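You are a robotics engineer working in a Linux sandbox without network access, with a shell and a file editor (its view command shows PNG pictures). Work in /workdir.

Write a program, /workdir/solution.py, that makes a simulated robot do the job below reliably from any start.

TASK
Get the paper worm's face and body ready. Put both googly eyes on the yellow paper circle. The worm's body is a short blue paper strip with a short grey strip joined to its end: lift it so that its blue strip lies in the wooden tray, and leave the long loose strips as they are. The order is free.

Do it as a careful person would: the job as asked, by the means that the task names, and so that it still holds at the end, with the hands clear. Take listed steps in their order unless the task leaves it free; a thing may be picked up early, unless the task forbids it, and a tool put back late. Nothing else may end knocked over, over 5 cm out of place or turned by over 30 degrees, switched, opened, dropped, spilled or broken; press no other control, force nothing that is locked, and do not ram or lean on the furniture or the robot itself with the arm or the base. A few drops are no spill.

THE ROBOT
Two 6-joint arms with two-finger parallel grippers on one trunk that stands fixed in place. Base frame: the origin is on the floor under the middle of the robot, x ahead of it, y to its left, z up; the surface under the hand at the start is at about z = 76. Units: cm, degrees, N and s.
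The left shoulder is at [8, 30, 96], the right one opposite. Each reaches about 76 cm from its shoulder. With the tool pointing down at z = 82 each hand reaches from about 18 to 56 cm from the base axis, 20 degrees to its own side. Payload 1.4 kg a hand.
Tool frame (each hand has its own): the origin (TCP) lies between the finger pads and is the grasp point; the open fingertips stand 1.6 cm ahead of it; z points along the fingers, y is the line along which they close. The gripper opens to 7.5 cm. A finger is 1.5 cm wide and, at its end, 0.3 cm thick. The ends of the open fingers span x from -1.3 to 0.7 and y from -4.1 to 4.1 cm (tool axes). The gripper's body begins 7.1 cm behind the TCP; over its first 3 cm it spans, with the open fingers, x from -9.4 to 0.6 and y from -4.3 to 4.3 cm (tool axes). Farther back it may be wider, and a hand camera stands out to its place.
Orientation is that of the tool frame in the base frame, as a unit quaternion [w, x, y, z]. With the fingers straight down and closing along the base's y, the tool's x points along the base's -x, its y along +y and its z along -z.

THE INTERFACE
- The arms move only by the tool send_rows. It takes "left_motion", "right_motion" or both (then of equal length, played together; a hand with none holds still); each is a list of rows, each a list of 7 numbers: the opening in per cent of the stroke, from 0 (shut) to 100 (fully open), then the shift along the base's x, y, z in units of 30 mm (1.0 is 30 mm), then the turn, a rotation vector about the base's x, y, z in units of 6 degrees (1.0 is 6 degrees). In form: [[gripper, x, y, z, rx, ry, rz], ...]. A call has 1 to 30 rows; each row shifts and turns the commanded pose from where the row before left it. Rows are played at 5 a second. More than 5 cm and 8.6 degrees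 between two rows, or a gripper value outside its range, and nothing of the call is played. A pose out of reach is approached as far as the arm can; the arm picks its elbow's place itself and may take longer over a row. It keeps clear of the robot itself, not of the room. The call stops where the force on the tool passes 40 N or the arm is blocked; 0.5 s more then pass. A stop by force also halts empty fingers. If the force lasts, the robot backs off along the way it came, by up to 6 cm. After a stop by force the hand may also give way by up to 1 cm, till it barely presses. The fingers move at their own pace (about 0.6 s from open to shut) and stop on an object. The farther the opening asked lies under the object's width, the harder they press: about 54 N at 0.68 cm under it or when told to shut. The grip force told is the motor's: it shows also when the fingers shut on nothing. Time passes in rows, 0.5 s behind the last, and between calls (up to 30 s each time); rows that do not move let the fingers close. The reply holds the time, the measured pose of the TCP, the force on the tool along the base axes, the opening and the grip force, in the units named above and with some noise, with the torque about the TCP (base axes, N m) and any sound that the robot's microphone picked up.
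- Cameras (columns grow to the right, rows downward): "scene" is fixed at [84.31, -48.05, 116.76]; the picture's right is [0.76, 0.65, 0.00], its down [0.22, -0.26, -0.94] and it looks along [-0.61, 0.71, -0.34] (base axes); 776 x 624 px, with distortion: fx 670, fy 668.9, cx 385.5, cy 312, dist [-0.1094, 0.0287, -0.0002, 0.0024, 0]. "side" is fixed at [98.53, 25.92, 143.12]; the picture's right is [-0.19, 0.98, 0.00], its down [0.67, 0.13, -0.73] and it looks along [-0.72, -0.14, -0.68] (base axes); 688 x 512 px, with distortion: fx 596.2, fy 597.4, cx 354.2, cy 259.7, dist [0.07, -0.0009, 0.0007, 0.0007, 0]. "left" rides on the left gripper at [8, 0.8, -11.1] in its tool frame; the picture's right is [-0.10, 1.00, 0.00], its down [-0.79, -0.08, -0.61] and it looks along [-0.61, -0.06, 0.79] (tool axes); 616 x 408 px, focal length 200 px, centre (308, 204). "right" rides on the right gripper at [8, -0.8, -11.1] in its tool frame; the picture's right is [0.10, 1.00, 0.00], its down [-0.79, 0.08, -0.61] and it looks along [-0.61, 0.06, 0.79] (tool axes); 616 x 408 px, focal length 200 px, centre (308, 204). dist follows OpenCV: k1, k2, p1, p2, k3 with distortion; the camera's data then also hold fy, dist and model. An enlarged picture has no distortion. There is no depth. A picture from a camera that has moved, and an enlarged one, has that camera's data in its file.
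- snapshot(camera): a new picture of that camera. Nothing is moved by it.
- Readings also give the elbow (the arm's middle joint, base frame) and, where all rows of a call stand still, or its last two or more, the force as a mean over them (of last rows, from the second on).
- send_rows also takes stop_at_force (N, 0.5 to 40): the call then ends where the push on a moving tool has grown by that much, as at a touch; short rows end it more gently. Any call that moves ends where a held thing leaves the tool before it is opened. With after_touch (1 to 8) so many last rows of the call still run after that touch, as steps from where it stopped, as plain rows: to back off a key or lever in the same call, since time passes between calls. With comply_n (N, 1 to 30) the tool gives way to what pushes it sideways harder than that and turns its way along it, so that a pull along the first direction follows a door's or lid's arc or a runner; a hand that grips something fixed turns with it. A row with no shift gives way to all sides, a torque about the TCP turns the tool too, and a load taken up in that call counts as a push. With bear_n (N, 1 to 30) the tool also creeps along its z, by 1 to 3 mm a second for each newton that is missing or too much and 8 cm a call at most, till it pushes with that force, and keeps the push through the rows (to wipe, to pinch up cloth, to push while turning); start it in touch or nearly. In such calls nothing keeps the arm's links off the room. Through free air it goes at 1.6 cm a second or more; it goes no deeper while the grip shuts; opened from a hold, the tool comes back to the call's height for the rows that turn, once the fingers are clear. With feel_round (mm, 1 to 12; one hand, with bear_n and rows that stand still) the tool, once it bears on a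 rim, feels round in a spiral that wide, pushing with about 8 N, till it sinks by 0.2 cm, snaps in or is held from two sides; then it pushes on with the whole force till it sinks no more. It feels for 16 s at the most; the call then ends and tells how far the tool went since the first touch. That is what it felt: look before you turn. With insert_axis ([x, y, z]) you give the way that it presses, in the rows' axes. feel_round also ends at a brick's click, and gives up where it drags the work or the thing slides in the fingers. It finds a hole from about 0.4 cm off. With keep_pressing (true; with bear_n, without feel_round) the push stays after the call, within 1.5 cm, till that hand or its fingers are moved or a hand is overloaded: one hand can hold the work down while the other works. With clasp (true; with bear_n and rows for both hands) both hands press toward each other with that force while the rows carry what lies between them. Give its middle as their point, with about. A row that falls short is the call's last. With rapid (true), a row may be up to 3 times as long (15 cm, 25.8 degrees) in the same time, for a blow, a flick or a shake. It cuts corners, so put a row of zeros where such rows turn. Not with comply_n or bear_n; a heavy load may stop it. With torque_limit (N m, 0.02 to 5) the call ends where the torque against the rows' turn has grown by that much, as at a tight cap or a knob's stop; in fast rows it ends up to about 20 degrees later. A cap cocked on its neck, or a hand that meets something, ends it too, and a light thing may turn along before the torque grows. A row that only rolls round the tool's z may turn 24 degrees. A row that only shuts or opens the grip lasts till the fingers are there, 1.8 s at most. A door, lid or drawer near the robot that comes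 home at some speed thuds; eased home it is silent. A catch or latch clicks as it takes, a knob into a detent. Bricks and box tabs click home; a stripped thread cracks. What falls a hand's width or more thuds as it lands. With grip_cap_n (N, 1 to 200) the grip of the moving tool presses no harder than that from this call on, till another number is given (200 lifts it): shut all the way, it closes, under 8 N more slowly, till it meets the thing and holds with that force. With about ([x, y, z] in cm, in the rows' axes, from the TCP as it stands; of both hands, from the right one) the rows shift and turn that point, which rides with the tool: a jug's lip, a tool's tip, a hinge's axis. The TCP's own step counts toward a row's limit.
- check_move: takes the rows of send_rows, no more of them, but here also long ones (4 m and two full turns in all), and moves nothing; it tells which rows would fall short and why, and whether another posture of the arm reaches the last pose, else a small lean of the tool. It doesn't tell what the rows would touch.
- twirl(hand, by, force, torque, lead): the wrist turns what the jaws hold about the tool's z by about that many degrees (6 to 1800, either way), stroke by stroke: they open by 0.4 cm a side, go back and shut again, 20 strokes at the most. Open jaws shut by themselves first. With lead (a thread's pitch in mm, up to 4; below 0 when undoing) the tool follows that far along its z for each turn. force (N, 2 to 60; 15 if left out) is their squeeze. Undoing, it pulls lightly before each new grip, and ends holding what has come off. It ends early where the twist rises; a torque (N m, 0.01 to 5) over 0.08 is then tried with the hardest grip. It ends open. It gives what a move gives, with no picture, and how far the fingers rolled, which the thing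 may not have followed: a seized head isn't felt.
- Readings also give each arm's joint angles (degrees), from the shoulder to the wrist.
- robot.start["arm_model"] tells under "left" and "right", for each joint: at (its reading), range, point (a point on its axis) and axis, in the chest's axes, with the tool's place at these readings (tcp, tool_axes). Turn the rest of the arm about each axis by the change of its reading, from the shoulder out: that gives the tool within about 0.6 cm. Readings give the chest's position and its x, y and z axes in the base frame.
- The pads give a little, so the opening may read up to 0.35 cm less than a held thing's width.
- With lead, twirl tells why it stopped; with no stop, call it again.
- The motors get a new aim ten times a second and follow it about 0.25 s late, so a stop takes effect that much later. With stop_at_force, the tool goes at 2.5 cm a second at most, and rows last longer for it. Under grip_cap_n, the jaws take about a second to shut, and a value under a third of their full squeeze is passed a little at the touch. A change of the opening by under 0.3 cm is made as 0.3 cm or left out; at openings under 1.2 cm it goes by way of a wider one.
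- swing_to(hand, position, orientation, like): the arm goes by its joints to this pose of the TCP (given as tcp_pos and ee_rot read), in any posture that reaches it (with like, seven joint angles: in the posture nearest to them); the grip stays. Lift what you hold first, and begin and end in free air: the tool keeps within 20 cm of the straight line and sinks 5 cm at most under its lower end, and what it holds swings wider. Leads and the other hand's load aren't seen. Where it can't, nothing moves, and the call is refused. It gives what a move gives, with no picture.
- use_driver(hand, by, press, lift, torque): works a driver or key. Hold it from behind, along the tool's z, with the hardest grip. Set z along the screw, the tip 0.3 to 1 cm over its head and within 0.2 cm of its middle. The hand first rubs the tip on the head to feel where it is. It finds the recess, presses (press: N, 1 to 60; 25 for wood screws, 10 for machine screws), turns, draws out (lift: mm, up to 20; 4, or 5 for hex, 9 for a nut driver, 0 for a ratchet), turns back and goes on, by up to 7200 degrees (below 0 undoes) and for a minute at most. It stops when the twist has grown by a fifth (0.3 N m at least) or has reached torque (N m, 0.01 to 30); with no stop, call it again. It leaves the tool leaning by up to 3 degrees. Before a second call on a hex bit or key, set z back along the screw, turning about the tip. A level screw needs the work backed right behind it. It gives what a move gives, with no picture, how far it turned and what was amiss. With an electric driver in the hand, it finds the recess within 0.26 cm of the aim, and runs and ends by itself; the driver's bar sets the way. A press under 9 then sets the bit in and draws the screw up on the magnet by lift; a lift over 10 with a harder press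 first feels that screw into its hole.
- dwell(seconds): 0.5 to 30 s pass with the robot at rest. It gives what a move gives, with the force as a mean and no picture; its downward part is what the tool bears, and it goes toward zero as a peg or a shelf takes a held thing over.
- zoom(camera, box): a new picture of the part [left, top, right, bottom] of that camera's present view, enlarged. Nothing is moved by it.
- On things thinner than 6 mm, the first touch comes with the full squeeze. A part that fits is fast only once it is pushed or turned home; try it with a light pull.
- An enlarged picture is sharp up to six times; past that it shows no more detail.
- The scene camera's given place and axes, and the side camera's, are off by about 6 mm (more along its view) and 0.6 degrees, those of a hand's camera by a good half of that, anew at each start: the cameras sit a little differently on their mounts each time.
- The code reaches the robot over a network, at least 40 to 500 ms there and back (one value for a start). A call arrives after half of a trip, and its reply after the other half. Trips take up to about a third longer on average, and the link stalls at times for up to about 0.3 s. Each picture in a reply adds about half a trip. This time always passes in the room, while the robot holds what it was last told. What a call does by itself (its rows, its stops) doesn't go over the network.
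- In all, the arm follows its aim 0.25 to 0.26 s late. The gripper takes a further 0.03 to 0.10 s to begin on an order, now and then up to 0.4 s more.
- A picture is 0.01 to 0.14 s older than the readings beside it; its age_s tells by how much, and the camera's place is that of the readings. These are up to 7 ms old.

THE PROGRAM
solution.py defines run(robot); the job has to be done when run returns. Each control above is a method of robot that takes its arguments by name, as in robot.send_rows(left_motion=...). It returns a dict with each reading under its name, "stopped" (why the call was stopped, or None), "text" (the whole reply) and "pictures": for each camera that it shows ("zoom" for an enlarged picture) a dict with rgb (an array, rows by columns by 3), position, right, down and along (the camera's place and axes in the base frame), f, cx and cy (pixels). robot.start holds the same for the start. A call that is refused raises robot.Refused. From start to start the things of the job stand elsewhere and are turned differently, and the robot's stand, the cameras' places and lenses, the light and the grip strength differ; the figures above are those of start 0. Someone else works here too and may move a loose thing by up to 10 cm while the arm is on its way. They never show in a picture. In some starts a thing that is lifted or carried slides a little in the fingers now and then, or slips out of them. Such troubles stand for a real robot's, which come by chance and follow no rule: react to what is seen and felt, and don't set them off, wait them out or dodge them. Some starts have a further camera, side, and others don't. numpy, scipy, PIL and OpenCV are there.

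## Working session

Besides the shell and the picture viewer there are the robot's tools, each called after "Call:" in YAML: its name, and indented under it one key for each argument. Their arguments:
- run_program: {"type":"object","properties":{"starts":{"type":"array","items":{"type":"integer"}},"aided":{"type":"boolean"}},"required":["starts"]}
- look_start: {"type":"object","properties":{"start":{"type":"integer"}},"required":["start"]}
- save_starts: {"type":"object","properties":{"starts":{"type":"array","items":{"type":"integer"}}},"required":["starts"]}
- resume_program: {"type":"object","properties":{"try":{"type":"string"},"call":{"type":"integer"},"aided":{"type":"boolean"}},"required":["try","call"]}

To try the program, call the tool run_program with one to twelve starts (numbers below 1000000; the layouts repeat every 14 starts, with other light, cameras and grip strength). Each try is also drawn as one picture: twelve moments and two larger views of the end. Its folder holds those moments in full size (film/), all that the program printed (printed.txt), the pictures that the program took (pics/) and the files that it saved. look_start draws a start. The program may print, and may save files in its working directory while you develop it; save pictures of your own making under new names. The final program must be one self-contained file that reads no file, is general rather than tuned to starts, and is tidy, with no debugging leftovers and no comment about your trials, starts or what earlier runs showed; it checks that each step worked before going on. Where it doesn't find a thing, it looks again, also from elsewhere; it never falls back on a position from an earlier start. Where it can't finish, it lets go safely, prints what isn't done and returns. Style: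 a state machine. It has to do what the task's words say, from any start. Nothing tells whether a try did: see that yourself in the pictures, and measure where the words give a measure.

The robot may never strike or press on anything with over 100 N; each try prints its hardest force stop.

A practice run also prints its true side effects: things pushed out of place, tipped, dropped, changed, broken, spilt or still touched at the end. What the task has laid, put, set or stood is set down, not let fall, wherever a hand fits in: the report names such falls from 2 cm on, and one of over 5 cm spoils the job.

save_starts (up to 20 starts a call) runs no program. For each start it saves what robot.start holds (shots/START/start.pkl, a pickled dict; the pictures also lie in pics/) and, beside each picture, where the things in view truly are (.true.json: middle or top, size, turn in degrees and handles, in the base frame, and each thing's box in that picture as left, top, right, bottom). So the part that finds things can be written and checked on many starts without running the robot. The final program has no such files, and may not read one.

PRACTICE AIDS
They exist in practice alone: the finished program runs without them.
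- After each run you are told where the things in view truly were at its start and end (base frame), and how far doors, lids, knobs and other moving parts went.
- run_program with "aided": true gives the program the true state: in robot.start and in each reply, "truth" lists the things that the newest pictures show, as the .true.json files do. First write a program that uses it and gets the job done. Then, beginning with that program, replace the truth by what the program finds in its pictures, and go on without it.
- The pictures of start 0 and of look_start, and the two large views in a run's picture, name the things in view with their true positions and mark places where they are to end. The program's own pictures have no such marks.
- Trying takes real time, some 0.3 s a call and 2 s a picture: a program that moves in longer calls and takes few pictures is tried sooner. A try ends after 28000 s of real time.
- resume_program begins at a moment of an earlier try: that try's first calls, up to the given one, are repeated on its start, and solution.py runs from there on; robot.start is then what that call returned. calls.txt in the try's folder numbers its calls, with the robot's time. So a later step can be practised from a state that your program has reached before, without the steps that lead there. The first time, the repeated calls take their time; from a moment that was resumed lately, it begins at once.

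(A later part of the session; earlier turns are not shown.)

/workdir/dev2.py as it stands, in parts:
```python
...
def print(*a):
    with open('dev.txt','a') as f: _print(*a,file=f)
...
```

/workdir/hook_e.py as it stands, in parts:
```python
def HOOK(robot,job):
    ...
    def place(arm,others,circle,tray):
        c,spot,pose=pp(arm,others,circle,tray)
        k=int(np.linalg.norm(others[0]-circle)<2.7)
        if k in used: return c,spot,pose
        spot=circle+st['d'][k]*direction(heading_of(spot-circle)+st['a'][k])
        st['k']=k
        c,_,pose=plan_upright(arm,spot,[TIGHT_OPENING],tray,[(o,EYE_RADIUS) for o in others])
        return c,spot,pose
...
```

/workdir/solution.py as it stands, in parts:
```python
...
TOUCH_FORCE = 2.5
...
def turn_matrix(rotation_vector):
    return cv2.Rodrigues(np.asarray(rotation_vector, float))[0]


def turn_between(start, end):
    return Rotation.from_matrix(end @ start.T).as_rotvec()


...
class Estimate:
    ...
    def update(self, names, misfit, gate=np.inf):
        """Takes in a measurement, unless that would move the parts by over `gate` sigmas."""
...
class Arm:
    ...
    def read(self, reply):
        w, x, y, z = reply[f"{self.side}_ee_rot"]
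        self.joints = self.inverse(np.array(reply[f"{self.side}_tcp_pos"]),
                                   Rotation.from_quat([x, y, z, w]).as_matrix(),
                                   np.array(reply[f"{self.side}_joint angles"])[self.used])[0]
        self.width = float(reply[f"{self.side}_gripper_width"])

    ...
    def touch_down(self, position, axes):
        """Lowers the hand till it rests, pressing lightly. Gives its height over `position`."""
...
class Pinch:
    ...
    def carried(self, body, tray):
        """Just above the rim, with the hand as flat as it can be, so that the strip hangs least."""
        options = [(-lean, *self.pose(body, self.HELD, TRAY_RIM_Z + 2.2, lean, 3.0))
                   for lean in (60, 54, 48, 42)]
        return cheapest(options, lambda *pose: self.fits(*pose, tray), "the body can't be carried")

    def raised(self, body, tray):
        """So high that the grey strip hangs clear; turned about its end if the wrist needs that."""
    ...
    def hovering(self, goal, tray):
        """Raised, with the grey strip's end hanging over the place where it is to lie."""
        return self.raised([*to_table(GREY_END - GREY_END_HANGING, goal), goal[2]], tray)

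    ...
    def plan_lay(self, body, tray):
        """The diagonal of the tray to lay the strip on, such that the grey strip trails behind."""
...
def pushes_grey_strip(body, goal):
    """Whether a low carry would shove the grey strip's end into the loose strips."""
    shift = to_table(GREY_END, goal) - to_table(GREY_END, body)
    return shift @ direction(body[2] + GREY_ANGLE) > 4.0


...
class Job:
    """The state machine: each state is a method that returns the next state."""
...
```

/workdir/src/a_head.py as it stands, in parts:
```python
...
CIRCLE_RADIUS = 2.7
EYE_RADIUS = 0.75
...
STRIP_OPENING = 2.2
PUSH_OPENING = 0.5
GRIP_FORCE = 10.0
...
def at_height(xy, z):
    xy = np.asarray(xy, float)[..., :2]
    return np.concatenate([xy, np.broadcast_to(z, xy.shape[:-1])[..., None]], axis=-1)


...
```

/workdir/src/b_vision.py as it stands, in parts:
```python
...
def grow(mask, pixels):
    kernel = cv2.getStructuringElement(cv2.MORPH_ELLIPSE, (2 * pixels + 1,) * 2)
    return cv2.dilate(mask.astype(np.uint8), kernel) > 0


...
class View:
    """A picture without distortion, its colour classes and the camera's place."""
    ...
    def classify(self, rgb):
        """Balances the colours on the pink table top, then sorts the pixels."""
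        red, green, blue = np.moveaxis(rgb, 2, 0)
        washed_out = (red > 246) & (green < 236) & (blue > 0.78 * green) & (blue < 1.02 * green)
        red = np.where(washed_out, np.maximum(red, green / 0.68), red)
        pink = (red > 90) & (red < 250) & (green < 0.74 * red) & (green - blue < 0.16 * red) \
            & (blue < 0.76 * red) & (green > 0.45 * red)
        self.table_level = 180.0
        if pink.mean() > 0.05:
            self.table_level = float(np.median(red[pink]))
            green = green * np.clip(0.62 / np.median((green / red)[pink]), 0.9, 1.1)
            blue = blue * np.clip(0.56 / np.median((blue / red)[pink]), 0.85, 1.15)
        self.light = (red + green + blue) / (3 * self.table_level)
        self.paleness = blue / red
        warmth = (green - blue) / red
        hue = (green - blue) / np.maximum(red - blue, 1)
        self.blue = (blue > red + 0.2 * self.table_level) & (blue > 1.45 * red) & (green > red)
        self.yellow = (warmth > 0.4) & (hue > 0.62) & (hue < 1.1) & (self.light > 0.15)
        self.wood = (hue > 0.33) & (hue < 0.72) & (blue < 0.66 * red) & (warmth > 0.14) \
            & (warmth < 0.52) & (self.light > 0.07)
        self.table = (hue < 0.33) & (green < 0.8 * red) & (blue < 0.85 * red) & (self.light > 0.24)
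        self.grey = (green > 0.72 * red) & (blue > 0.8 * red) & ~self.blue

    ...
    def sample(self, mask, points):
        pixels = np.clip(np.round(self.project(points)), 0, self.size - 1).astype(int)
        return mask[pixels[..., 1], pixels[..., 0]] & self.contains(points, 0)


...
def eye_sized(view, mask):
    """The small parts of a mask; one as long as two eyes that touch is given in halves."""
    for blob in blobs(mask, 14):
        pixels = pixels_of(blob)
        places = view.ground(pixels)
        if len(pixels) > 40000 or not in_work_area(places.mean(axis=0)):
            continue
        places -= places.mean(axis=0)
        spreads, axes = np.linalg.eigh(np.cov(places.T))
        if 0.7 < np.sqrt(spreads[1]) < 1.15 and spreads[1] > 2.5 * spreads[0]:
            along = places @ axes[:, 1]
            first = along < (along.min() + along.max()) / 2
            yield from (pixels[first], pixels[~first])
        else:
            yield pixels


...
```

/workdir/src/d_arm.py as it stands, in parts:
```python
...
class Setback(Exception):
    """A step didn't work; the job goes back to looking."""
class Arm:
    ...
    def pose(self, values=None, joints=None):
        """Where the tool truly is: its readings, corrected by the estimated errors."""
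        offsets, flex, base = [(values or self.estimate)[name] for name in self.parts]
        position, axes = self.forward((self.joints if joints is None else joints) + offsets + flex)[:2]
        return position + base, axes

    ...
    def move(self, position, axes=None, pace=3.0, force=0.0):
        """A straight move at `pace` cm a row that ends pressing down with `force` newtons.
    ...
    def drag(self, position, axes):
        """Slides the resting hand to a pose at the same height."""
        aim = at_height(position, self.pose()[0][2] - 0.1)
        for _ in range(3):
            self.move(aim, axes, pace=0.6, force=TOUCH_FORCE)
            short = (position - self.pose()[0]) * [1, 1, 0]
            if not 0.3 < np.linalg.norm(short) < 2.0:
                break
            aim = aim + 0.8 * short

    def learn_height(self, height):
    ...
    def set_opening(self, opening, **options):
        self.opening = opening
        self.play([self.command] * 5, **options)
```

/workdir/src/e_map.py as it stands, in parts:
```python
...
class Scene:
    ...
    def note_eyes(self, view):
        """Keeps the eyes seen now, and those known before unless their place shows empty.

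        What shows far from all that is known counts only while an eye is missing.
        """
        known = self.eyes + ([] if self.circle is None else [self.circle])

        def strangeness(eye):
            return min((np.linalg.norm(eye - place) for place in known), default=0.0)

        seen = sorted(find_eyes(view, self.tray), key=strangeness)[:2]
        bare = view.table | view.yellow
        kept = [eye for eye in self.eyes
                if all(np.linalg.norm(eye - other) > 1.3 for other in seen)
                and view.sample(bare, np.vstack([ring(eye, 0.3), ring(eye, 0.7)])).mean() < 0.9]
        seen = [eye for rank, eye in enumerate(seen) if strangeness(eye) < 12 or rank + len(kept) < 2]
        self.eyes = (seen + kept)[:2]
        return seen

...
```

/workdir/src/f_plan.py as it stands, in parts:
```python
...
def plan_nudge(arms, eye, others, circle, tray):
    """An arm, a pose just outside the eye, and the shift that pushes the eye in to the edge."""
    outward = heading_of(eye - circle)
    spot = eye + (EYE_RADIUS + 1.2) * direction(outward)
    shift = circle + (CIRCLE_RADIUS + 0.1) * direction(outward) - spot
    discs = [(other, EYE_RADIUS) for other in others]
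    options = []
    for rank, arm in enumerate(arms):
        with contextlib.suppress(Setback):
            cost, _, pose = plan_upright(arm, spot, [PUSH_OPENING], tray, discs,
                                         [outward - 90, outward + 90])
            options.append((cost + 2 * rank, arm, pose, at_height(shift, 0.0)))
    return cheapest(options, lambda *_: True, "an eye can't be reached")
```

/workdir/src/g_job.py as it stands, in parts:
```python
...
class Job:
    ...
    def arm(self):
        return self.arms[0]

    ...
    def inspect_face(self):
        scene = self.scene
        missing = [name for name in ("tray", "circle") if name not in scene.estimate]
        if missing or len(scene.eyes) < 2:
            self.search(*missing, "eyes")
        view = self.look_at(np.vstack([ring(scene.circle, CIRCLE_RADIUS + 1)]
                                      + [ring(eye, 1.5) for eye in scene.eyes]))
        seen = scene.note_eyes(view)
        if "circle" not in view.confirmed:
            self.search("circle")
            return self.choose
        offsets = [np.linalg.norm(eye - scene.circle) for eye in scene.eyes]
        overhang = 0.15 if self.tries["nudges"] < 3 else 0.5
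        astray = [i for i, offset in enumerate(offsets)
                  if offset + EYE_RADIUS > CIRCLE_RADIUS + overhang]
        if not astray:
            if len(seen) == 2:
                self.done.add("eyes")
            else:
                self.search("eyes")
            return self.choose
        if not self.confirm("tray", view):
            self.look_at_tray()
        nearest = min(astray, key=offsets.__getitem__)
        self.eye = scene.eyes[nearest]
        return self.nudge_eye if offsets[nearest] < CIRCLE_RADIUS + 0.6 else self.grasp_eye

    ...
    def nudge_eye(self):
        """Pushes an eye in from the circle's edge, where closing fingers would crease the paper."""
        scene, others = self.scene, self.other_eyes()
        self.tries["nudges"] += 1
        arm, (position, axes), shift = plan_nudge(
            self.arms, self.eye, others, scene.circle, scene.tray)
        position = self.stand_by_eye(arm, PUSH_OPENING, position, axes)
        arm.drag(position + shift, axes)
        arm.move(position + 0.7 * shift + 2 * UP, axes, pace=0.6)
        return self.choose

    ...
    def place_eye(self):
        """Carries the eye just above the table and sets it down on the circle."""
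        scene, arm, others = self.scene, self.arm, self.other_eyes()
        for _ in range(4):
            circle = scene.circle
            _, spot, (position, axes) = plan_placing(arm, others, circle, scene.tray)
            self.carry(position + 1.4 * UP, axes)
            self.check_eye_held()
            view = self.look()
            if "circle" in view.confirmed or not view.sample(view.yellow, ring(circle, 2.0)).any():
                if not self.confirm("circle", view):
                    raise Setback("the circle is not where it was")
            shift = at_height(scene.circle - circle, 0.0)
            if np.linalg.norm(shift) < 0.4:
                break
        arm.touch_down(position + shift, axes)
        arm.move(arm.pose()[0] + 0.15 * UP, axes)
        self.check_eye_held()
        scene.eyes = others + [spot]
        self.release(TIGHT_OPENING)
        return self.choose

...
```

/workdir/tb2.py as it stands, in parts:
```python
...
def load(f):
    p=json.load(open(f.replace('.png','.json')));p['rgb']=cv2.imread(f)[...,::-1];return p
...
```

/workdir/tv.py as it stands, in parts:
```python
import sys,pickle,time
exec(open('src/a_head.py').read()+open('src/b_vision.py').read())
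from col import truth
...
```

View /workdir/v/a.png

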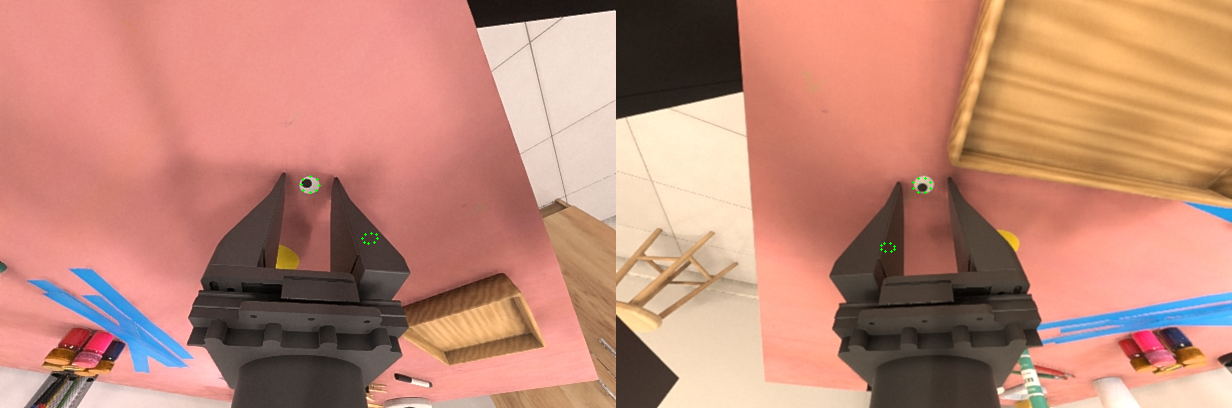

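```bash
cd /workdir && cat > ed.py <<'E'
def edit(path,*pairs):
    s=open(path).read()
    for a,b in pairs:
        if isinstance(a,tuple): a=s[s.index(a[0]):s.index(a[1])]
        assert s.count(a)==1,(path,a)
        s=s.replace(a,b)
    open(path,'w').write(s)
E
python - <<'E'
from ed import edit
edit('src/a_head.py',('PUSH_OPENING = 0.5','PUSH_OPENING = 0.6'))
edit('src/b_vision.py',
('''    """The small parts of a mask; one as long as two eyes that touch is given in halves."""''','''    """The small parts of a mask; two eyes that touch on the circle are given as halves."""'''),
('''        if 0.7 < np.sqrt(spreads[1]) < 1.15 and spreads[1] > 2.5 * spreads[0]:
''','''        if 0.7 < np.sqrt(spreads[1]) < 1.15 and spreads[1] > 2.5 * spreads[0] \\
                and view.yellow[grow(blob, 3) & ~blob].mean() > 0.3:
'''),
('''        self.grey = (green''','''        self.bare = (self.table | self.yellow) & (self.light > 0.45)
        self.grey = (green'''))
edit('src/e_map.py',('''        bare = view.table | view.yellow
''',''),('view.sample(bare,','view.sample(view.bare,'))
edit('src/f_plan.py',('(EYE_RADIUS + 1.2)','(EYE_RADIUS + 1.3)'),('(CIRCLE_RADIUS + 0.1)','(CIRCLE_RADIUS + 0.25)'),
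('[outward - 90, outward + 90]','[outward - 90, outward, outward + 90]'))
edit('src/g_job.py',
('overhang = 0.15 if self.tries["nudges"] < 3 else 0.5','overhang = 0.25 if self.tries["nudges"] < 2 else 0.55'),
('''        self.tries["nudges"] += 1
''','''        self.tries.update(nudges=1, eyes=3)
'''),
('''            shift = at_height(scene.circle - circle, 0.0)
            if np.linalg.norm(shift) < 0.4:
                break
        arm.touch_down(position + shift, axes)
''','''            shift = scene.circle - circle
            others = [other + shift * (np.linalg.norm(other - circle) < CIRCLE_RADIUS)
                      for other in others]
            if np.linalg.norm(shift) < 0.4:
                break
        arm.touch_down(position + at_height(shift, 0.0), axes)
'''))
s=open('hook_e.py').read()
s=s.replace("k=int(np.linalg.norm(others[0]-circle)<2.7)","k=int(any(np.linalg.norm(o-circle)<2.7 for o in others));others or print('  EXP LOST')")
open('hook_e.py','w').write(s)
E
cat > bare.py <<'E'
import sys,pickle,glob,os
from multiprocessing import Pool
exec(''.join(open(f).read() for f in sorted(glob.glob('src/[a-g]_*.py'))))
cv2.setNumThreads(1)
def one(d):
    L=pickle.load(open(d+'/log.pkl','rb'));o=[]
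    for v in L['views']:
        if v['camera'] not in('left','right') or v['task']!='eyes': continue
        p=dict(v['pic']);p['rgb']=cv2.imdecode(p['rgb'],1);V=View(p)
        m=np.zeros(V.bare.shape,bool);m[250:268,235:262]=1;m[250:268,350:378]=1
        o.append((V.table[m].mean(),V.bare[m].mean(),np.percentile(V.light[m],80),V.bare[:160][V.table[:160]].mean()))
    return o
if __name__=='__main__':
    with Pool(os.cpu_count()) as P: R=np.array(sum(P.map(one,sys.argv[1:]),[]))
    print(len(R));print(np.percentile(R,[0,1,10,50,90,99,100],axis=0).round(2))
E
python bare.py runs/019_* runs/02[1236]_*; python det.py runs/01[789]_* runs/02[12]_* | cut -c1-160; cat src/*.py dev2.py hook_e.py > solution.py
```

```text
429
[[0.   0.   0.19 0.4 ]
 [0.   0.   0.2  0.58]
 [0.01 0.   0.23 0.87]
 [0.07 0.   0.27 0.98]
 [0.35 0.13 0.39 1.  ]
 [0.71 0.34 0.79 1.  ]
 [0.85 0.43 0.85 1.  ]]
eye hand 359 359 []
eye fixed 169 202 ['17_7 137 s', '18_19 18 s', '18_19 18 s', '18_26 30 s', '18_26 30 s', '18_26 52 s', '18_26 52 s', '19_28 52 s', '19_32 52 s']
circle hand 138 138 []
circle fixed 93 101 ['18_19 18 s', '18_26 30 s', '18_26 52 s', '19_38 32 s', '19_38 52 s', '22_20028 28 s', '22_20031 32 s', '22_20031 55 s']
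tray hand 122 122 []
body hand 82 82 []
nofalse hand 673 677 ['19_28 64 ri', '19_37 56 l', '21_1021 89 l', '22_20028 24 l']
nofalse fixed 101 101 []
```

Call:
run_program:
  starts: [42,46,49,53]
  aided: true

```text
start 42: the program ran to its end; ended at 142 s after 85 calls; force stops 0; side effects: none; picture: runs/027_start42/film.png
truly, at the start (base frame, cm): googly eye middle [34.0, 2.0, 76.2], turned -90.0 degrees; paper circle middle [43.0, -2.0, 76.0], its own corners [[41.1, -0.1, 76.0], [41.1, -3.9, 76.0], [44.9, -3.9, 76.0], [44.9, -0.1, 76.0]], 100% lying open; googly eye middle [34.0, -6.0, 76.2], turned -90.0 degrees; folded paper strip middle [64.4, 11.8, 76.4], its own corners [[53.7, 9.1, 76.0], [68.9, 11.1, 76.2], [72.1, 14.5, 76.3], [53.6, 11.8, 76.1]], 94% lying open; wooden tray top [34.0, 26.2, 76.5], turned 87.0 degrees; wooden tray middle [34.0, 26.2, 77.2], turned 87.0 degrees; pen cap middle [54.7, 45.5, 76.6], turned -171.0 degrees; paper strip middle [68.8, 25.9, 76.1], its own corners [[83.7, 24.6, 76.2], [54.4, 29.6, 76.2], [53.9, 26.9, 76.1], [83.2, 22.1, 76.1]], 100% lying open; paper strip middle [69.1, 26.8, 76.1], its own corners [[84.0, 27.8, 76.3], [54.3, 28.1, 76.1], [54.3, 25.5, 76.1], [84.0, 25.6, 76.2]], 100% lying open; folded paper strip middle [71.0, 18.8, 76.5], its own corners [[70.7, 27.1, 76.3], [68.8, 10.9, 76.2], [71.8, 14.5, 76.3], [74.1, 29.4, 76.1]], 94% lying open; paper strip middle [69.2, 29.6, 76.0], its own corners [[84.1, 30.7, 76.1], [54.3, 30.9, 76.1], [54.3, 28.3, 76.1], [84.0, 28.1, 76.1]], 100% lying open; paper strip middle [69.2, 32.2, 76.1], its own corners [[84.0, 33.1, 76.1], [54.3, 33.5, 76.2], [54.3, 31.0, 76.2], [84.1, 30.9, 76.1]], 100% lying open; paper strip middle [68.6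, 33.2, 76.1], its own corners [[83.0, 36.2, 76.1], [53.7, 32.5, 76.1], [54.2, 29.9, 76.3], [83.6, 33.6, 76.0]], 100% lying open; paper strip middle [68.6, 35.0, 76.1], its own corners [[82.4, 39.8, 76.1], [54.0, 32.7, 76.1], [54.7, 30.2, 76.0], [83.1, 37.2, 76.1]], 100% lying open; glue cap middle [64.0, -22.0, 83.4], turned -90.0 degrees; felt pen middle [53.8, 50.9, 76.6], turned -171.0 degrees
truly, at the end (base frame, cm): googly eye middle [43.2, -0.8, 76.2], turned -166.0 degrees; paper circle middle [42.1, -2.5, 76.0], its own corners [[40.2, -0.6, 76.0], [40.2, -4.4, 76.0], [44.0, -4.4, 76.0], [44.0, -0.6, 76.0]], 100% lying open; googly eye middle [41.3, -3.0, 76.2], turned -126.0 degrees; folded paper strip middle [64.4, 11.8, 76.4], its own corners [[53.7, 9.1, 76.0], [68.9, 11.1, 76.2], [72.1, 14.5, 76.3], [53.6, 11.8, 76.1]], 94% lying open; wooden tray top [34.0, 26.2, 76.5], turned 87.0 degrees; wooden tray middle [34.0, 26.2, 77.2], turned 87.0 degrees
truly, parts that move: glue stick knob turns from 0 (shut) to 360 (open) degrees: -0 at the start, -0 to -0 on the way, -0 at the end

start 46: the program ran to its end; ended at 148 s after 97 calls; force stops 0; side effects: none; picture: runs/027_start46/film.png
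truly, at the start (base frame, cm): googly eye middle [39.0, 7.0, 76.2], turned -90.0 degrees; paper circle middle [48.0, 3.0, 76.0], its own corners [[46.1, 4.9, 76.0], [46.1, 1.1, 76.0], [49.9, 1.1, 76.0], [49.9, 4.9, 76.0]], 100% lying open; googly eye middle [39.0, -1.0, 76.2], turned -90.0 degrees; folded paper strip middle [69.4, 16.8, 76.4], its own corners [[58.7, 14.1, 76.0], [73.9, 16.1, 76.2], [77.1, 19.4, 76.3], [58.6, 16.8, 76.1]], 94% lying open; wooden tray top [47.0, 19.4, 76.5], turned -165.0 degrees; wooden tray middle [47.0, 19.4, 77.2], turned -165.0 degrees; glue cap middle [69.0, -17.0, 83.4], turned -90.0 degrees; glue stick middle [69.0, -17.0, 80.3], turned -90.0 degrees; glue stick knob middle [69.0, -17.0, 76.6], turned to -0.0 degrees (shut 0.0, open 360.0); pen cap middle [59.7, 50.5, 76.6], turned -171.0 degrees; paper slip middle [61.5, -37.0, 76.0], its own corners [[57.4, -32.0, 76.0], [58.2, -42.5, 76.0], [65.5, -42.0, 76.0], [64.8, -31.5, 76.0]], 100% lying open
truly, at the end (base frame, cm): googly eye middle [46.4, 4.2, 76.2], turned -21.0 degrees; paper circle middle [47.3, 3.6, 76.0], its own corners [[45.5, 5.6, 76.0], [45.3, 1.8, 76.0], [49.1, 1.6, 76.0], [49.3, 5.4, 76.0]], 100% lying open; googly eye middle [48.6, 2.2, 76.2], turned -107.0 degrees; folded paper strip middle [69.4, 16.8, 76.4], its own corners [[58.7, 14.1, 76.0], [73.9, 16.1, 76.2], [77.1, 19.4, 76.3], [58.6, 16.8, 76.1]], 94% lying open; wooden tray top [47.0, 19.4, 76.5], turned -165.0 degrees; wooden tray middle [47.0, 19.4, 77.2], turned -165.0 degrees
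truly, parts that move: glue stick knob turns from 0 (shut) to 360 (open) degrees: -0 at the start, -0 to -0 on the way, -0 at the end

start 49: the program ran to its end; ended at 141 s after 82 calls; force stops 0; side effects: none; picture: runs/027_start49/film.png
truly, at the start (base frame, cm): googly eye middle [39.0, -3.0, 76.2], turned -90.0 degrees; paper circle middle [48.0, -7.0, 76.0], its own corners [[46.1, -5.1, 76.0], [46.1, -8.9, 76.0], [49.9, -8.9, 76.0], [49.9, -5.1, 76.0]], 100% lying open; googly eye middle [39.0, -11.0, 76.2], turned -90.0 degrees; folded paper strip middle [69.4, 6.8, 76.4], its own corners [[58.7, 4.1, 76.0], [73.9, 6.1, 76.2], [77.1, 9.4, 76.3], [58.6, 6.8, 76.1]], 94% lying open; wooden tray top [46.0, 14.5, 76.5], turned 67.0 degrees; wooden tray middle [46.0, 14.5, 77.2], turned 67.0 degrees
truly, at the end (base frame, cm): googly eye middle [48.2, -9.2, 76.2], turned -53.0 degrees; paper circle middle [47.9, -7.2, 76.0], its own corners [[45.9, -5.4, 76.0], [46.0, -9.2, 76.0], [49.8, -9.1, 76.0], [49.7, -5.3, 76.0]], 100% lying open; googly eye middle [48.4, -5.3, 76.2], turned 21.0 degrees; folded paper strip middle [69.4, 6.8, 76.4], its own corners [[58.7, 4.1, 76.0], [73.9, 6.1, 76.2], [77.1, 9.4, 76.3], [58.6, 6.8, 76.1]], 94% lying open; wooden tray top [46.0, 14.5, 76.5], turned 67.0 degrees
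truly, parts that move: glue stick knob turns from 0 (shut) to 360 (open) degrees: -0 at the start, -0 to -0 on the way, -0 at the end

start 53: the program ran to its end; ended at 149 s after 95 calls; force stops 0; side effects: none; picture: runs/027_start53/film.png
truly, at the start (base frame, cm): googly eye middle [39.0, 7.0, 76.2], turned -90.0 degrees; paper circle middle [48.0, 3.0, 76.0], its own corners [[46.1, 4.9, 76.0], [46.1, 1.1, 76.0], [49.9, 1.1, 76.0], [49.9, 4.9, 76.0]], 100% lying open; googly eye middle [39.0, -1.0, 76.2], turned -90.0 degrees; folded paper strip middle [69.4, 16.8, 76.4], its own corners [[58.7, 14.1, 76.0], [73.9, 16.1, 76.2], [77.1, 19.4, 76.3], [58.6, 16.8, 76.1]], 94% lying open; wooden tray top [47.0, 20.9, 76.5], turned 101.0 degrees; wooden tray middle [47.0, 20.9, 77.2], turned 101.0 degrees; glue cap middle [69.0, -17.0, 83.4], turned -90.0 degrees; glue stick middle [69.0, -17.0, 80.3], turned -90.0 degrees; glue stick knob middle [69.0, -17.0, 76.6], turned to -0.0 degrees (shut 0.0, open 360.0); pen cap middle [59.7, 50.5, 76.6], turned -171.0 degrees; paper slip middle [61.5, -37.0, 76.0], its own corners [[57.4, -32.0, 76.0], [58.2, -42.5, 76.0], [65.5, -42.0, 76.0], [64.8, -31.5, 76.0]], 100% lying open; paper strip middle [73.8, 30.9, 76.1], its own corners [[88.7, 29.6, 76.2], [59.4, 34.6, 76.2], [59.0, 31.9, 76.1], [88.2, 27.1, 76.1]], 100% lying open
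truly, at the end (base frame, cm): googly eye middle [46.2, 3.5, 76.2], turned -125.0 degrees; paper circle middle [48.0, 2.7, 76.0], its own corners [[46.3, 4.8, 76.0], [45.9, 1.0, 76.0], [49.7, 0.6, 76.0], [50.1, 4.4, 76.0]], 100% lying open; googly eye middle [50.0, 1.8, 76.2], turned -99.0 degrees; folded paper strip middle [69.4, 16.8, 76.4], its own corners [[58.7, 14.1, 76.0], [73.9, 16.1, 76.2], [77.1, 19.4, 76.3], [58.6, 16.8, 76.1]], 94% lying open; wooden tray top [47.0, 20.9, 76.5], turned 101.0 degrees
truly, parts that move: glue stick knob turns from 0 (shut) to 360 (open) degrees: -0 at the start, -0 to -0 on the way, -0 at the end
```

```bash
cd /workdir && for d in runs/027_*; do echo == $d; grep -E 'EXP|Setback|Error|opening 0|drag|SEARCH|cpu' $d/dev.txt | cut -c1-135 | head -24; done
```

```text
== runs/027_start42
  EXP {'n': 0, 'd': [3.338096211615974, 2.5692294742424293], 'a': [30.53897135791921, 23.015603010628553]}
  EXP d [9.85, 9.85] [76.2, 76.2] seen [10.05, 10.11] [43.0, -2.0, 76.0] 1.0 grasp_eye
 14  26.1   opening 0.0 -> 1.42 11.4
  EXP d [9.42, 3.42] [76.2, 76.2] seen [9.61, 3.44] [42.7, -1.6, 76.0] 1.0 grasp_eye
 33  54.5   opening 0.0 -> 1.44 8.4
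  EXP d [9.42, 1.14] [76.2, 76.2] seen [9.67, 1.06] [42.7, -1.6, 76.0] 1.0 grasp_eye
 54  86.6   opening 0.0 -> 1.42 10.9
  EXP d [2.69, 0.94] [76.2, 76.2] seen [1.04, 2.75] [42.4, -2.1, 76.0] 1.0 nudge_eye
 77 127.7   drag err [-0.05 -0.08  0.12] [ 2.36 -1.95  0.44] [4.0, 5.9, 0.1]
  EXP d [2.02, 0.94] [76.2, 76.2] seen [1.05, 1.98] [42.1, -2.5, 76.0] 1.0 choose
cpu 7 done {'eyes'} {'eyes': 8, 'nudges': 1}
== runs/027_start46
  EXP {'n': 0, 'd': [3.4849209527977423, 2.519954812992096], 'a': [27.79289336276608, -16.330636880394408]}
  EXP d [9.85, 9.85] [76.2, 76.2] seen [10.13, 10.3] [48.0, 3.0, 76.0] 1.0 grasp_eye
 11  21.1   opening 0.0 -> 1.44 7.1
  EXP d [3.85, 9.85] [76.2, 76.2] seen [10.11, 3.95] [48.0, 3.0, 76.0] 1.0 grasp_eye
 36  60.5   opening 0.0 -> 1.44 7.6
  EXP d [1.17, 9.8] [76.2, 76.2] seen [10.02, 1.1] [47.9, 3.1, 76.0] 1.0 grasp_eye
 61  94.6   opening 0.0 -> 1.4 9.5
  EXP d [1.08, 2.83] [76.2, 76.2] seen [1.05, 3.05] [47.6, 3.3, 76.0] 1.0 nudge_eye
 89 135.0   drag err [-0.17  0.18  0.42] [-0.72 -0.78 -0.12] [1.2, -1.6, 0.3]
  EXP d [1.08, 1.91] [76.2, 76.2] seen [1.18, 2.02] [47.3, 3.6, 76.0] 1.0 choose
cpu 8 done {'eyes'} {'eyes': 8, 'nudges': 1}
== runs/027_start49
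  EXP {'n': 0, 'd': [2.9628178949941626, 2.525624785574413], 'a': [57.451179107898184, -27.46226737851908]}
  EXP d [9.85, 9.85] [76.2, 76.2] seen [10.12, 10.15] [48.0, -7.0, 76.0] 1.0 grasp_eye
 12  24.8   opening 0.0 -> 1.39 14.4
  EXP d [2.72, 9.85] [76.2, 76.2] seen [10.08, 2.81] [48.0, -7.0, 76.0] 1.0 nudge_eye
 34  62.5   drag err [ 0.08 -0.23  0.23] [-3.98 -0.34 -0.54] [-2.9, -6.5, 4.5]
  EXP d [1.91, 9.85] [76.2, 76.2] seen [10.15, 2.07] [48.0, -7.0, 76.0] 1.0 grasp_eye
 49  84.3   opening 0.0 -> 1.45 6.9
  EXP d [2.01, 2.47] [76.2, 76.2] seen [2.07, 2.55] [48.0, -7.0, 76.0] 1.0 nudge_eye
 74 128.0   drag err [-0.1   0.06  0.2 ] [ 0.95 -1.15  0.48] [4.6, 4.4, 0.4]
  EXP d [2.02, 1.96] [76.2, 76.2] seen [2.09, 1.98] [47.9, -7.2, 76.0] 1.0 choose
cpu 6 done {'eyes'} {'eyes': 11, 'nudges': 2}
== runs/027_start53
  EXP {'n': 0, 'd': [3.1815990547407935, 2.418278925871524], 'a': [8.180610199982794, -9.633462182498345]}
  EXP d [9.85, 9.85] [76.2, 76.2] seen [10.18, 10.19] [48.0, 3.0, 76.0] 1.0 grasp_eye
 11  20.6   opening 0.0 -> 1.43 7.8
  EXP d [3.1, 9.85] [76.2, 76.2] seen [10.14, 3.2] [48.0, 3.0, 76.0] 1.0 nudge_eye
 33  53.5   drag err [-2.03  0.88  0.17] [2.68 4.47 0.12] [-7.2, 3.3, 5.1]
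  EXP d [3.1, 9.85] [76.2, 76.2] seen [10.15, 3.21] [48.0, 3.0, 76.0] 1.0 nudge_eye
 46  73.5   drag err [-1.91  0.89  0.17] [2.5  3.84 0.09] [-7.7, 3.4, 5.2]
  EXP d [3.1, 9.85] [76.2, 76.2] seen [3.2, 10.17] [48.0, 3.0, 76.0] 1.0 nudge_eye
 64 101.4   drag err [-0.19  0.02  0.18] [ 2.72  4.49 -0.08] [-2.7, -0.7, 5.7]
  EXP d [1.9, 9.85] [76.2, 76.2] seen [10.18, 2.0] [48.0, 3.0, 76.0] 1.0 grasp_eye
 80 124.5   opening 0.0 -> 1.39 10.0
  EXP d [1.97, 2.19] [76.2, 76.2] seen [2.38, 2.13] [48.0, 2.7, 76.0] 1.0 choose
cpu 7 done {'eyes'} {'eyes': 15, 'nudges': 3}
```

```bash
cd /workdir && python - <<'E'
from ed import edit
edit('src/d_arm.py',
('''        for _ in range(3):
            self.move(aim, axes, pace=0.6, force=TOUCH_FORCE)
            short = (position - self.pose()[0]) * [1, 1, 0]
            if not 0.3 < np.linalg.norm(short) < 2.0:
                break
            aim = aim + 0.8 * short
''','''        for _ in range(3):
            self.move(aim, axes, pace=0.6, force=TOUCH_FORCE)
            short = (position - self.pose()[0]) * [1, 1, 0]
            if np.linalg.norm(short) < 0.3:
                break
            aim = aim + short / max(1.25, np.linalg.norm(short))
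'''))
E
cat > hook_s.py <<'E'

def HOOK(robot,job):
    S=job.scene;rng=np.random.default_rng(int(robot.start['pictures']['scene']['rgb'].astype(np.int64).sum())%100000)
    S.fixed_cameras=['scene'];Job.MOST_TRIES={'body':14,'eyes':0}
    st=dict(done=False)
    f=Job.lay_body
    def lay(self):
        if st['done']: return f(self)
        st['done']=True
        arm,pinch=self.arm,self.pinch;body=S.body.pose;goal=pinch.plan_lay(body,S.tray)
        if pushes_grey_strip(body,goal):
            arm.move(*pinch.raised(body,S.tray),pace=1.5);p1,a1=pinch.hovering(goal,S.tray)
        else: p1,a1=pinch.carried(goal,S.tray)
        p0,a0=arm.pose();s=FRAC(rng)
        arm.move(p0+s*(p1-p0),turn_matrix(s*turn_between(a0,a1))@a0,pace=1.5)
        arm.set_opening(0.8);p,a=arm.pose();arm.move(p-3*a[:,2]*[1,1,0],a,pace=1.0);arm.set_opening(0.0)
        print('Setback-mimic slip at',round(s,2),'height',round(p[2]-76,1),'w',arm.width)
        raise Setback('slip')
    lay.__name__='lay_body';Job.lay_body=lay
FRAC=lambda rng: rng.uniform(0.05,0.9)
E
cat src/*.py dev2.py hook_s.py > solution.py
```

```text
(no output)
```

Call:
run_program:
  starts: [56,57,59,60,61,63]
  aided: true

```text
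start 56: the program ran to its end; ended at 91 s after 46 calls; force stops 0; side effects: none; picture: runs/028_start56/film.png
truly, at the start (base frame, cm): googly eye middle [34.0, 2.0, 76.2], turned -90.0 degrees; paper circle middle [43.0, -2.0, 76.0], its own corners [[41.1, -0.1, 76.0], [41.1, -3.9, 76.0], [44.9, -3.9, 76.0], [44.9, -0.1, 76.0]], 100% lying open; googly eye middle [34.0, -6.0, 76.2], turned -90.0 degrees; folded paper strip middle [64.4, 11.8, 76.4], its own corners [[53.7, 9.1, 76.0], [68.9, 11.1, 76.2], [72.1, 14.5, 76.3], [53.6, 11.8, 76.1]], 94% lying open; wooden tray top [34.0, 26.2, 76.5], turned 87.0 degrees; wooden tray middle [34.0, 26.2, 77.2], turned 87.0 degrees; glue cap middle [64.0, -22.0, 83.4], turned -90.0 degrees; glue stick middle [64.0, -22.0, 80.3], turned -90.0 degrees; glue stick knob middle [64.0, -22.0, 76.6], turned to -0.0 degrees (shut 0.0, open 360.0); pen cap middle [54.7, 45.5, 76.6], turned -171.0 degrees; felt pen middle [53.8, 50.9, 76.6], turned -171.0 degrees; paper strip middle [68.7, -4.6, 76.1], its own corners [[78.0, 7.2, 76.1], [57.8, -14.6, 76.1], [59.6, -16.4, 76.1], [79.8, 5.5, 76.1]], 100% lying open; paper strip middle [68.8, 25.9, 76.1], its own corners [[83.7, 24.6, 76.2], [54.4, 29.6, 76.2], [53.9, 26.9, 76.1], [83.2, 22.1, 76.1]], 100% lying open; paper strip middle [69.1, 26.8, 76.1], its own corners [[84.0, 27.8, 76.3], [54.3, 28.1, 76.1], [54.3, 25.5, 76.1], [84.0, 25.6, 76.2]], 100% lying open; paper slip middle [56.5, -42.0, 76.0], its own corners [[52.4, -37.0, 76.0], [53.2, -47.5, 76.0], [60.5, -47.0, 76.0], [59.8, -36.5, 76.0]], 100% lying open; paper strip middle [69.2, 29.6, 76.0], its own corners [[84.1, 30.7, 76.1], [54.3, 30.9, 76.1], [54.3, 28.3, 76.1], [84.0, 28.1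, 76.1]], 100% lying open
truly, at the end (base frame, cm): googly eye middle [34.0, 2.0, 76.2], turned -90.0 degrees; paper circle middle [43.0, -2.0, 76.0], its own corners [[41.1, -0.1, 76.0], [41.1, -3.9, 76.0], [44.9, -3.9, 76.0], [44.9, -0.1, 76.0]], 100% lying open; googly eye middle [34.0, -6.0, 76.2], turned -90.0 degrees; folded paper strip middle [34.3, 27.7, 77.2], its own corners [[29.9, 17.6, 76.5], [37.6, 31.1, 76.7], [37.0, 35.4, 78.3], [27.7, 19.2, 76.6]], 96% lying open; wooden tray top [34.0, 26.2, 76.5], turned 87.0 degrees; folded paper strip middle [33.0, 37.2, 77.8], its own corners [[26.5, 42.1, 76.9], [37.6, 30.9, 76.5], [36.8, 35.2, 78.2], [27.1, 46.1, 76.1]], 93% lying open; wooden tray middle [34.0, 26.2, 77.2], turned 87.0 degrees
truly, parts that move: glue stick knob turns from 0 (shut) to 360 (open) degrees: -0 at the start, -0 to -0 on the way, -0 at the end; peg's sprung half turns from 0 (shut) to 14 (open) degrees: -0 at the start, -0 to -0 on the way, -0 at the end

start 57: the program ran to its end; ended at 300 s after 145 calls; force stops 0; side effects: none; picture: runs/028_start57/film.png
truly, at the start (base frame, cm): googly eye middle [29.0, 2.0, 76.2], turned -90.0 degrees; paper circle middle [38.0, -2.0, 76.0], its own corners [[36.1, -0.1, 76.0], [36.1, -3.9, 76.0], [39.9, -3.9, 76.0], [39.9, -0.1, 76.0]], 100% lying open; googly eye middle [29.0, -6.0, 76.2], turned -90.0 degrees; folded paper strip middle [59.4, 11.8, 76.4], its own corners [[48.7, 9.1, 76.0], [63.9, 11.1, 76.2], [67.1, 14.5, 76.3], [48.6, 11.8, 76.1]], 94% lying open; wooden tray top [37.1, 18.4, 76.5], turned -3.0 degrees; wooden tray middle [37.1, 18.4, 77.2], turned -3.0 degrees; glue cap middle [59.0, -22.0, 83.4], turned -90.0 degrees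; glue stick middle [59.0, -22.0, 80.3], turned -90.0 degrees; pen cap middle [49.7, 45.5, 76.6], turned -171.0 degrees; glue stick knob middle [59.0, -22.0, 76.6], turned to -0.0 degrees (shut 0.0, open 360.0); paper strip middle [63.8, 25.9, 76.1], its own corners [[78.7, 24.6, 76.2], [49.4, 29.6, 76.2], [48.9, 26.9, 76.1], [78.2, 22.1, 76.1]], 100% lying open; paper strip middle [64.1, 26.8, 76.1], its own corners [[79.0, 27.8, 76.3], [49.3, 28.1, 76.1], [49.3, 25.5, 76.1], [79.0, 25.6, 76.2]], 100% lying open; paper strip middle [64.2, 29.6, 76.0], its own corners [[79.1, 30.7, 76.1], [49.3, 30.9, 76.1], [49.3, 28.3, 76.1], [79.0, 28.1, 76.1]], 100% lying open; folded paper strip middle [66.0, 18.8, 76.5], its own corners [[65.7, 27.1, 76.3], [63.8, 10.9, 76.2], [66.8, 14.5, 76.3], [69.1, 29.4, 76.1]], 94% lying open; paper strip middle [64.2, 32.2, 76.1], its own corners [[79.0, 33.1, 76.1], [49.3, 33.5, 76.2], [49.3, 31.0, 76.2], [79.1, 30.9, 76.1]], 100% lying open; paper strip middle [63.6, 33.2, 76.1], its own corners [[78.0, 36.2, 76.1], [48.7, 32.5, 76.1], [49.2, 29.9, 76.3], [78.6, 33.6, 76.0]], 100% lying open
truly, at the end (base frame, cm): googly eye middle [29.0, 2.0, 76.2], turned -90.0 degrees; paper circle middle [38.0, -2.0, 76.0], its own corners [[36.1, -0.1, 76.0], [36.1, -3.9, 76.0], [39.9, -3.9, 76.0], [39.9, -0.1, 76.0]], 100% lying open; googly eye middle [29.0, -6.0, 76.2], turned -90.0 degrees; folded paper strip middle [57.5, 16.5, 76.6], its own corners [[47.3, 20.3, 76.0], [60.8, 13.3, 76.3], [65.2, 14.5, 76.2], [48.8, 22.6, 76.1]], 93% lying open; wooden tray top [37.1, 18.4, 76.5], turned -3.0 degrees; wooden tray middle [37.1, 18.4, 77.2], turned -3.0 degrees; glue cap middle [59.0, -22.0, 83.4], turned -90.0 degrees
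truly, parts that move: glue stick knob turns from 0 (shut) to 360 (open) degrees: -0 at the start, -0 to -0 on the way, -0 at the end; peg's sprung half turns from 0 (shut) to 14 (open) degrees: -0 at the start, -0 to -0 on the way, -0 at the end

start 59: the program ran to its end; ended at 251 s after 125 calls; force stops 0; side effects: worm grey on the floor; worm tray was pushed out of place; worm tray was dropped, not set down; picture: runs/028_start59/film.png
truly, at the start (base frame, cm): googly eye middle [29.0, 7.0, 76.2], turned -90.0 degrees; paper circle middle [38.0, 3.0, 76.0], its own corners [[36.1, 4.9, 76.0], [36.1, 1.1, 76.0], [39.9, 1.1, 76.0], [39.9, 4.9, 76.0]], 100% lying open; googly eye middle [29.0, -1.0, 76.2], turned -90.0 degrees; folded paper strip middle [59.4, 16.8, 76.4], its own corners [[48.7, 14.1, 76.0], [63.9, 16.1, 76.2], [67.1, 19.5, 76.3], [48.6, 16.8, 76.1]], 94% lying open; wooden tray top [30.0, 21.3, 76.5], turned 93.0 degrees; wooden tray middle [30.0, 21.3, 77.2], turned 93.0 degrees; glue cap middle [59.0, -17.0, 83.4], turned -90.0 degrees; glue stick middle [59.0, -17.0, 80.3], turned -90.0 degrees; pen cap middle [49.6, 50.5, 76.6], turned -171.0 degrees; glue stick knob middle [59.0, -17.0, 76.6], turned to -0.0 degrees (shut 0.0, open 360.0); paper strip middle [63.8, 30.9, 76.1], its own corners [[78.7, 29.7, 76.2], [49.4, 34.6, 76.2], [48.9, 31.9, 76.1], [78.2, 27.1, 76.1]], 100% lying open; paper strip middle [64.1, 31.8, 76.1], its own corners [[79.0, 32.9, 76.3], [49.3, 33.1, 76.1], [49.3, 30.5, 76.1], [79.0, 30.7, 76.2]], 100% lying open; folded paper strip middle [66.0, 23.8, 76.5], its own corners [[65.7, 32.1, 76.3], [63.8, 15.9, 76.2], [66.8, 19.5, 76.3], [69.1, 34.4, 76.1]], 94% lying open; paper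 strip middle [64.1, 34.6, 76.0], its own corners [[79.0, 35.7, 76.1], [49.3, 35.9, 76.1], [49.3, 33.3, 76.1], [79.0, 33.1, 76.1]], 100% lying open; paper strip middle [64.1, 37.3, 76.1], its own corners [[79.0, 38.1, 76.1], [49.3, 38.5, 76.2], [49.3, 36.0, 76.2], [79.0, 35.9, 76.1]], 100% lying open; paper strip middle [63.6, 38.2, 76.1], its own corners [[78.0, 41.2, 76.1], [48.7, 37.5, 76.1], [49.1, 34.9, 76.3], [78.6, 38.6, 76.0]], 100% lying open
truly, at the end (base frame, cm): googly eye middle [29.0, 7.0, 76.2], turned -90.0 degrees; paper circle middle [38.0, 3.0, 76.0], its own corners [[36.1, 4.9, 76.0], [36.1, 1.1, 76.0], [39.9, 1.1, 76.0], [39.9, 4.9, 76.0]], 100% lying open; googly eye middle [29.0, -1.0, 76.2], turned -90.0 degrees; folded paper strip middle [7.5, 19.7, 6.6], its own corners [[15.8, 16.1, 7.3], [5.4, 21.4, 8.5], [4.5, 25.4, 6.5], [15.7, 16.3, 4.6]], 34% lying open
truly, parts that move: glue stick knob turns from 0 (shut) to 360 (open) degrees: -0 at the start, -0 to -0 on the way, -0 at the end; peg's sprung half turns from 0 (shut) to 14 (open) degrees: -0 at the start, -0 to -0 on the way, -0 at the end; peg's sprung half turns from 0 (shut) to 14 (open) degrees: -0 at the start, -0 to -0 on the way, -0 at the end; peg's sprung half turns from 0 (shut) to 14 (open) degrees: -0 at the start, -0 to -0 on the way, -0 at the end

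start 60: the program ran to its end; ended at 111 s after 58 calls; force stops 0; side effects: none; picture: runs/028_start60/film.png
truly, at the start (base frame, cm): googly eye middle [39.0, 7.0, 76.2], turned -90.0 degrees; paper circle middle [48.0, 3.0, 76.0], its own corners [[46.1, 4.9, 76.0], [46.1, 1.1, 76.0], [49.9, 1.1, 76.0], [49.9, 4.9, 76.0]], 100% lying open; googly eye middle [39.0, -1.0, 76.2], turned -90.0 degrees; folded paper strip middle [69.4, 16.8, 76.4], its own corners [[58.7, 14.1, 76.0], [73.9, 16.1, 76.2], [77.1, 19.5, 76.3], [58.6, 16.8, 76.1]], 94% lying open; wooden tray top [47.0, 19.4, 76.5], turned -165.0 degrees; wooden tray middle [47.0, 19.4, 77.2], turned -165.0 degrees
truly, at the end (base frame, cm): googly eye middle [39.0, 7.0, 76.2], turned -90.0 degrees; paper circle middle [48.0, 3.0, 76.0], its own corners [[46.1, 4.9, 76.0], [46.1, 1.1, 76.0], [49.9, 1.1, 76.0], [49.9, 4.9, 76.0]], 100% lying open; googly eye middle [39.0, -1.0, 76.2], turned -90.0 degrees; folded paper strip middle [48.4, 19.4, 77.6], its own corners [[37.4, 18.4, 76.6], [53.8, 17.9, 76.7], [56.3, 20.9, 79.2], [37.7, 21.1, 76.6]], 95% lying open; wooden tray top [47.0, 19.4, 76.5], turned -165.0 degrees; wooden tray middle [47.0, 19.4, 77.2], turned -165.0 degrees
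truly, parts that move: peg's sprung half turns from 0 (shut) to 14 (open) degrees: -0 at the start, -0 to -0 on the way, -0 at the end

start 61: the program ran to its end; ended at 316 s after 176 calls; force stops 0; side effects: none; picture: runs/028_start61/film.png
truly, at the start (base frame, cm): googly eye middle [29.0, 12.0, 76.2], turned -90.0 degrees; paper circle middle [38.0, 8.0, 76.0], its own corners [[36.1, 9.9, 76.0], [36.1, 6.1, 76.0], [39.9, 6.1, 76.0], [39.9, 9.9, 76.0]], 100% lying open; googly eye middle [29.0, 4.0, 76.2], turned -90.0 degrees; folded paper strip middle [59.4, 21.8, 76.4], its own corners [[48.7, 19.1, 76.0], [63.9, 21.1, 76.2], [67.1, 24.5, 76.3], [48.6, 21.8, 76.1]], 94% lying open; wooden tray top [36.1, 25.2, 76.5], turned 170.0 degrees; wooden tray middle [36.1, 25.2, 77.2], turned 170.0 degrees; glue cap middle [59.0, -12.0, 83.4], turned -90.0 degrees; glue stick middle [59.0, -12.0, 80.3], turned -90.0 degrees; glue stick knob middle [59.0, -12.0, 76.6], turned to -0.0 degrees (shut 0.0, open 360.0); paper strip middle [63.7, 5.4, 76.1], its own corners [[73.0, 17.2, 76.1], [52.8, -4.6, 76.1], [54.6, -6.4, 76.1], [74.8, 15.5, 76.1]], 100% lying open; pen cap middle [49.7, 55.5, 76.6], turned -171.0 degrees; paper strip middle [63.8, 35.9, 76.1], its own corners [[78.7, 34.6, 76.2], [49.4, 39.6, 76.2], [49.0, 36.9, 76.1], [78.2, 32.1, 76.1]], 100% lying open; paper strip middle [64.1, 36.8, 76.1], its own corners [[79.0, 37.8, 76.3], [49.3, 38.1, 76.1], [49.3, 35.5, 76.1], [79.0, 35.6, 76.2]], 100% lying open; folded paper strip middle [66.0, 28.8, 76.5], its own corners [[65.7, 37.1, 76.3], [63.8, 20.9, 76.2], [66.8, 24.5, 76.3], [69.1, 39.4, 76.1]], 94% lying open; paper strip middle [64.2, 39.6, 76.0], its own corners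 [[79.1, 40.7, 76.1], [49.3, 40.9, 76.1], [49.3, 38.3, 76.1], [79.0, 38.1, 76.1]], 100% lying open; paper slip middle [51.5, -32.0, 76.0], its own corners [[47.4, -27.0, 76.0], [48.2, -37.5, 76.0], [55.5, -37.0, 76.0], [54.8, -26.5, 76.0]], 100% lying open
truly, at the end (base frame, cm): googly eye middle [29.0, 12.0, 76.2], turned -90.0 degrees; paper circle middle [38.0, 8.0, 76.0], its own corners [[36.1, 9.9, 76.0], [36.1, 6.1, 76.0], [39.9, 6.1, 76.0], [39.9, 9.9, 76.0]], 100% lying open; googly eye middle [29.0, 4.0, 76.2], turned -90.0 degrees; folded paper strip middle [49.5, 23.4, 77.6], its own corners [[42.4, 31.7, 78.6], [50.8, 19.1, 76.3], [55.2, 17.7, 76.2], [44.8, 33.0, 78.6]], 96% lying open; wooden tray top [36.1, 25.2, 76.5], turned 170.0 degrees; wooden tray middle [36.1, 25.2, 77.2], turned 170.0 degrees
truly, parts that move: glue stick knob turns from 0 (shut) to 360 (open) degrees: -0 at the start, -0 to -0 on the way, -0 at the end; peg's sprung half turns from 0 (shut) to 14 (open) degrees: -0 at the start, -0 to -0 on the way, -0 at the end

start 63: the program ran to its end; ended at 129 s after 64 calls; force stops 0; side effects: none; picture: runs/028_start63/film.png
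truly, at the start (base frame, cm): googly eye middle [39.0, -3.0, 76.2], turned -90.0 degrees; paper circle middle [48.0, -7.0, 76.0], its own corners [[46.1, -5.1, 76.0], [46.1, -8.9, 76.0], [49.9, -8.9, 76.0], [49.9, -5.1, 76.0]], 100% lying open; googly eye middle [39.0, -11.0, 76.2], turned -90.0 degrees; folded paper strip middle [69.4, 6.8, 76.4], its own corners [[58.7, 4.1, 76.0], [73.9, 6.1, 76.2], [77.1, 9.4, 76.3], [58.6, 6.8, 76.1]], 94% lying open; wooden tray top [46.0, 14.5, 76.5], turned 67.0 degrees; wooden tray middle [46.0, 14.5, 77.2], turned 67.0 degrees; glue cap middle [69.0, -27.0, 83.4], turned -90.0 degrees; glue stick middle [69.0, -27.0, 80.3], turned -90.0 degrees; glue stick knob middle [69.0, -27.0, 76.6], turned to -0.0 degrees (shut 0.0, open 360.0); paper strip middle [73.7, -9.6, 76.1], its own corners [[83.0, 2.2, 76.1], [62.8, -19.6, 76.1], [64.6, -21.4, 76.1], [84.8, 0.5, 76.1]], 100% lying open; paper slip middle [61.5, -47.0, 76.0], its own corners [[57.4, -42.0, 76.0], [58.2, -52.5, 76.0], [65.5, -52.0, 76.0], [64.8, -41.5, 76.0]], 100% lying open; pen cap middle [59.7, 40.5, 76.6], turned -171.0 degrees
truly, at the end (base frame, cm): googly eye middle [39.0, -3.0, 76.2], turned -90.0 degrees; paper circle middle [48.0, -7.0, 76.0], its own corners [[46.1, -5.1, 76.0], [46.1, -8.9, 76.0], [49.9, -8.9, 76.0], [49.9, -5.1, 76.0]], 100% lying open; googly eye middle [39.0, -11.0, 76.2], turned -90.0 degrees; folded paper strip middle [46.4, 15.2, 77.1], its own corners [[38.7, 7.3, 76.5], [50.6, 17.2, 76.6], [51.5, 21.5, 78.0], [37.2, 9.5, 76.6]], 97% lying open; wooden tray top [46.0, 14.5, 76.5], turned 67.0 degrees; folded paper strip middle [48.3, 24.5, 77.8], its own corners [[43.8, 31.2, 76.9], [50.6, 17.0, 76.5], [51.3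, 21.4, 77.9], [45.7, 34.8, 76.1]], 93% lying open
truly, parts that move: glue stick knob turns from 0 (shut) to 360 (open) degrees: -0 at the start, -0 to -0 on the way, -0 at the end; peg's sprung half turns from 0 (shut) to 14 (open) degrees: -0 at the start, -0 to -0 on the way, -0 at the end
```

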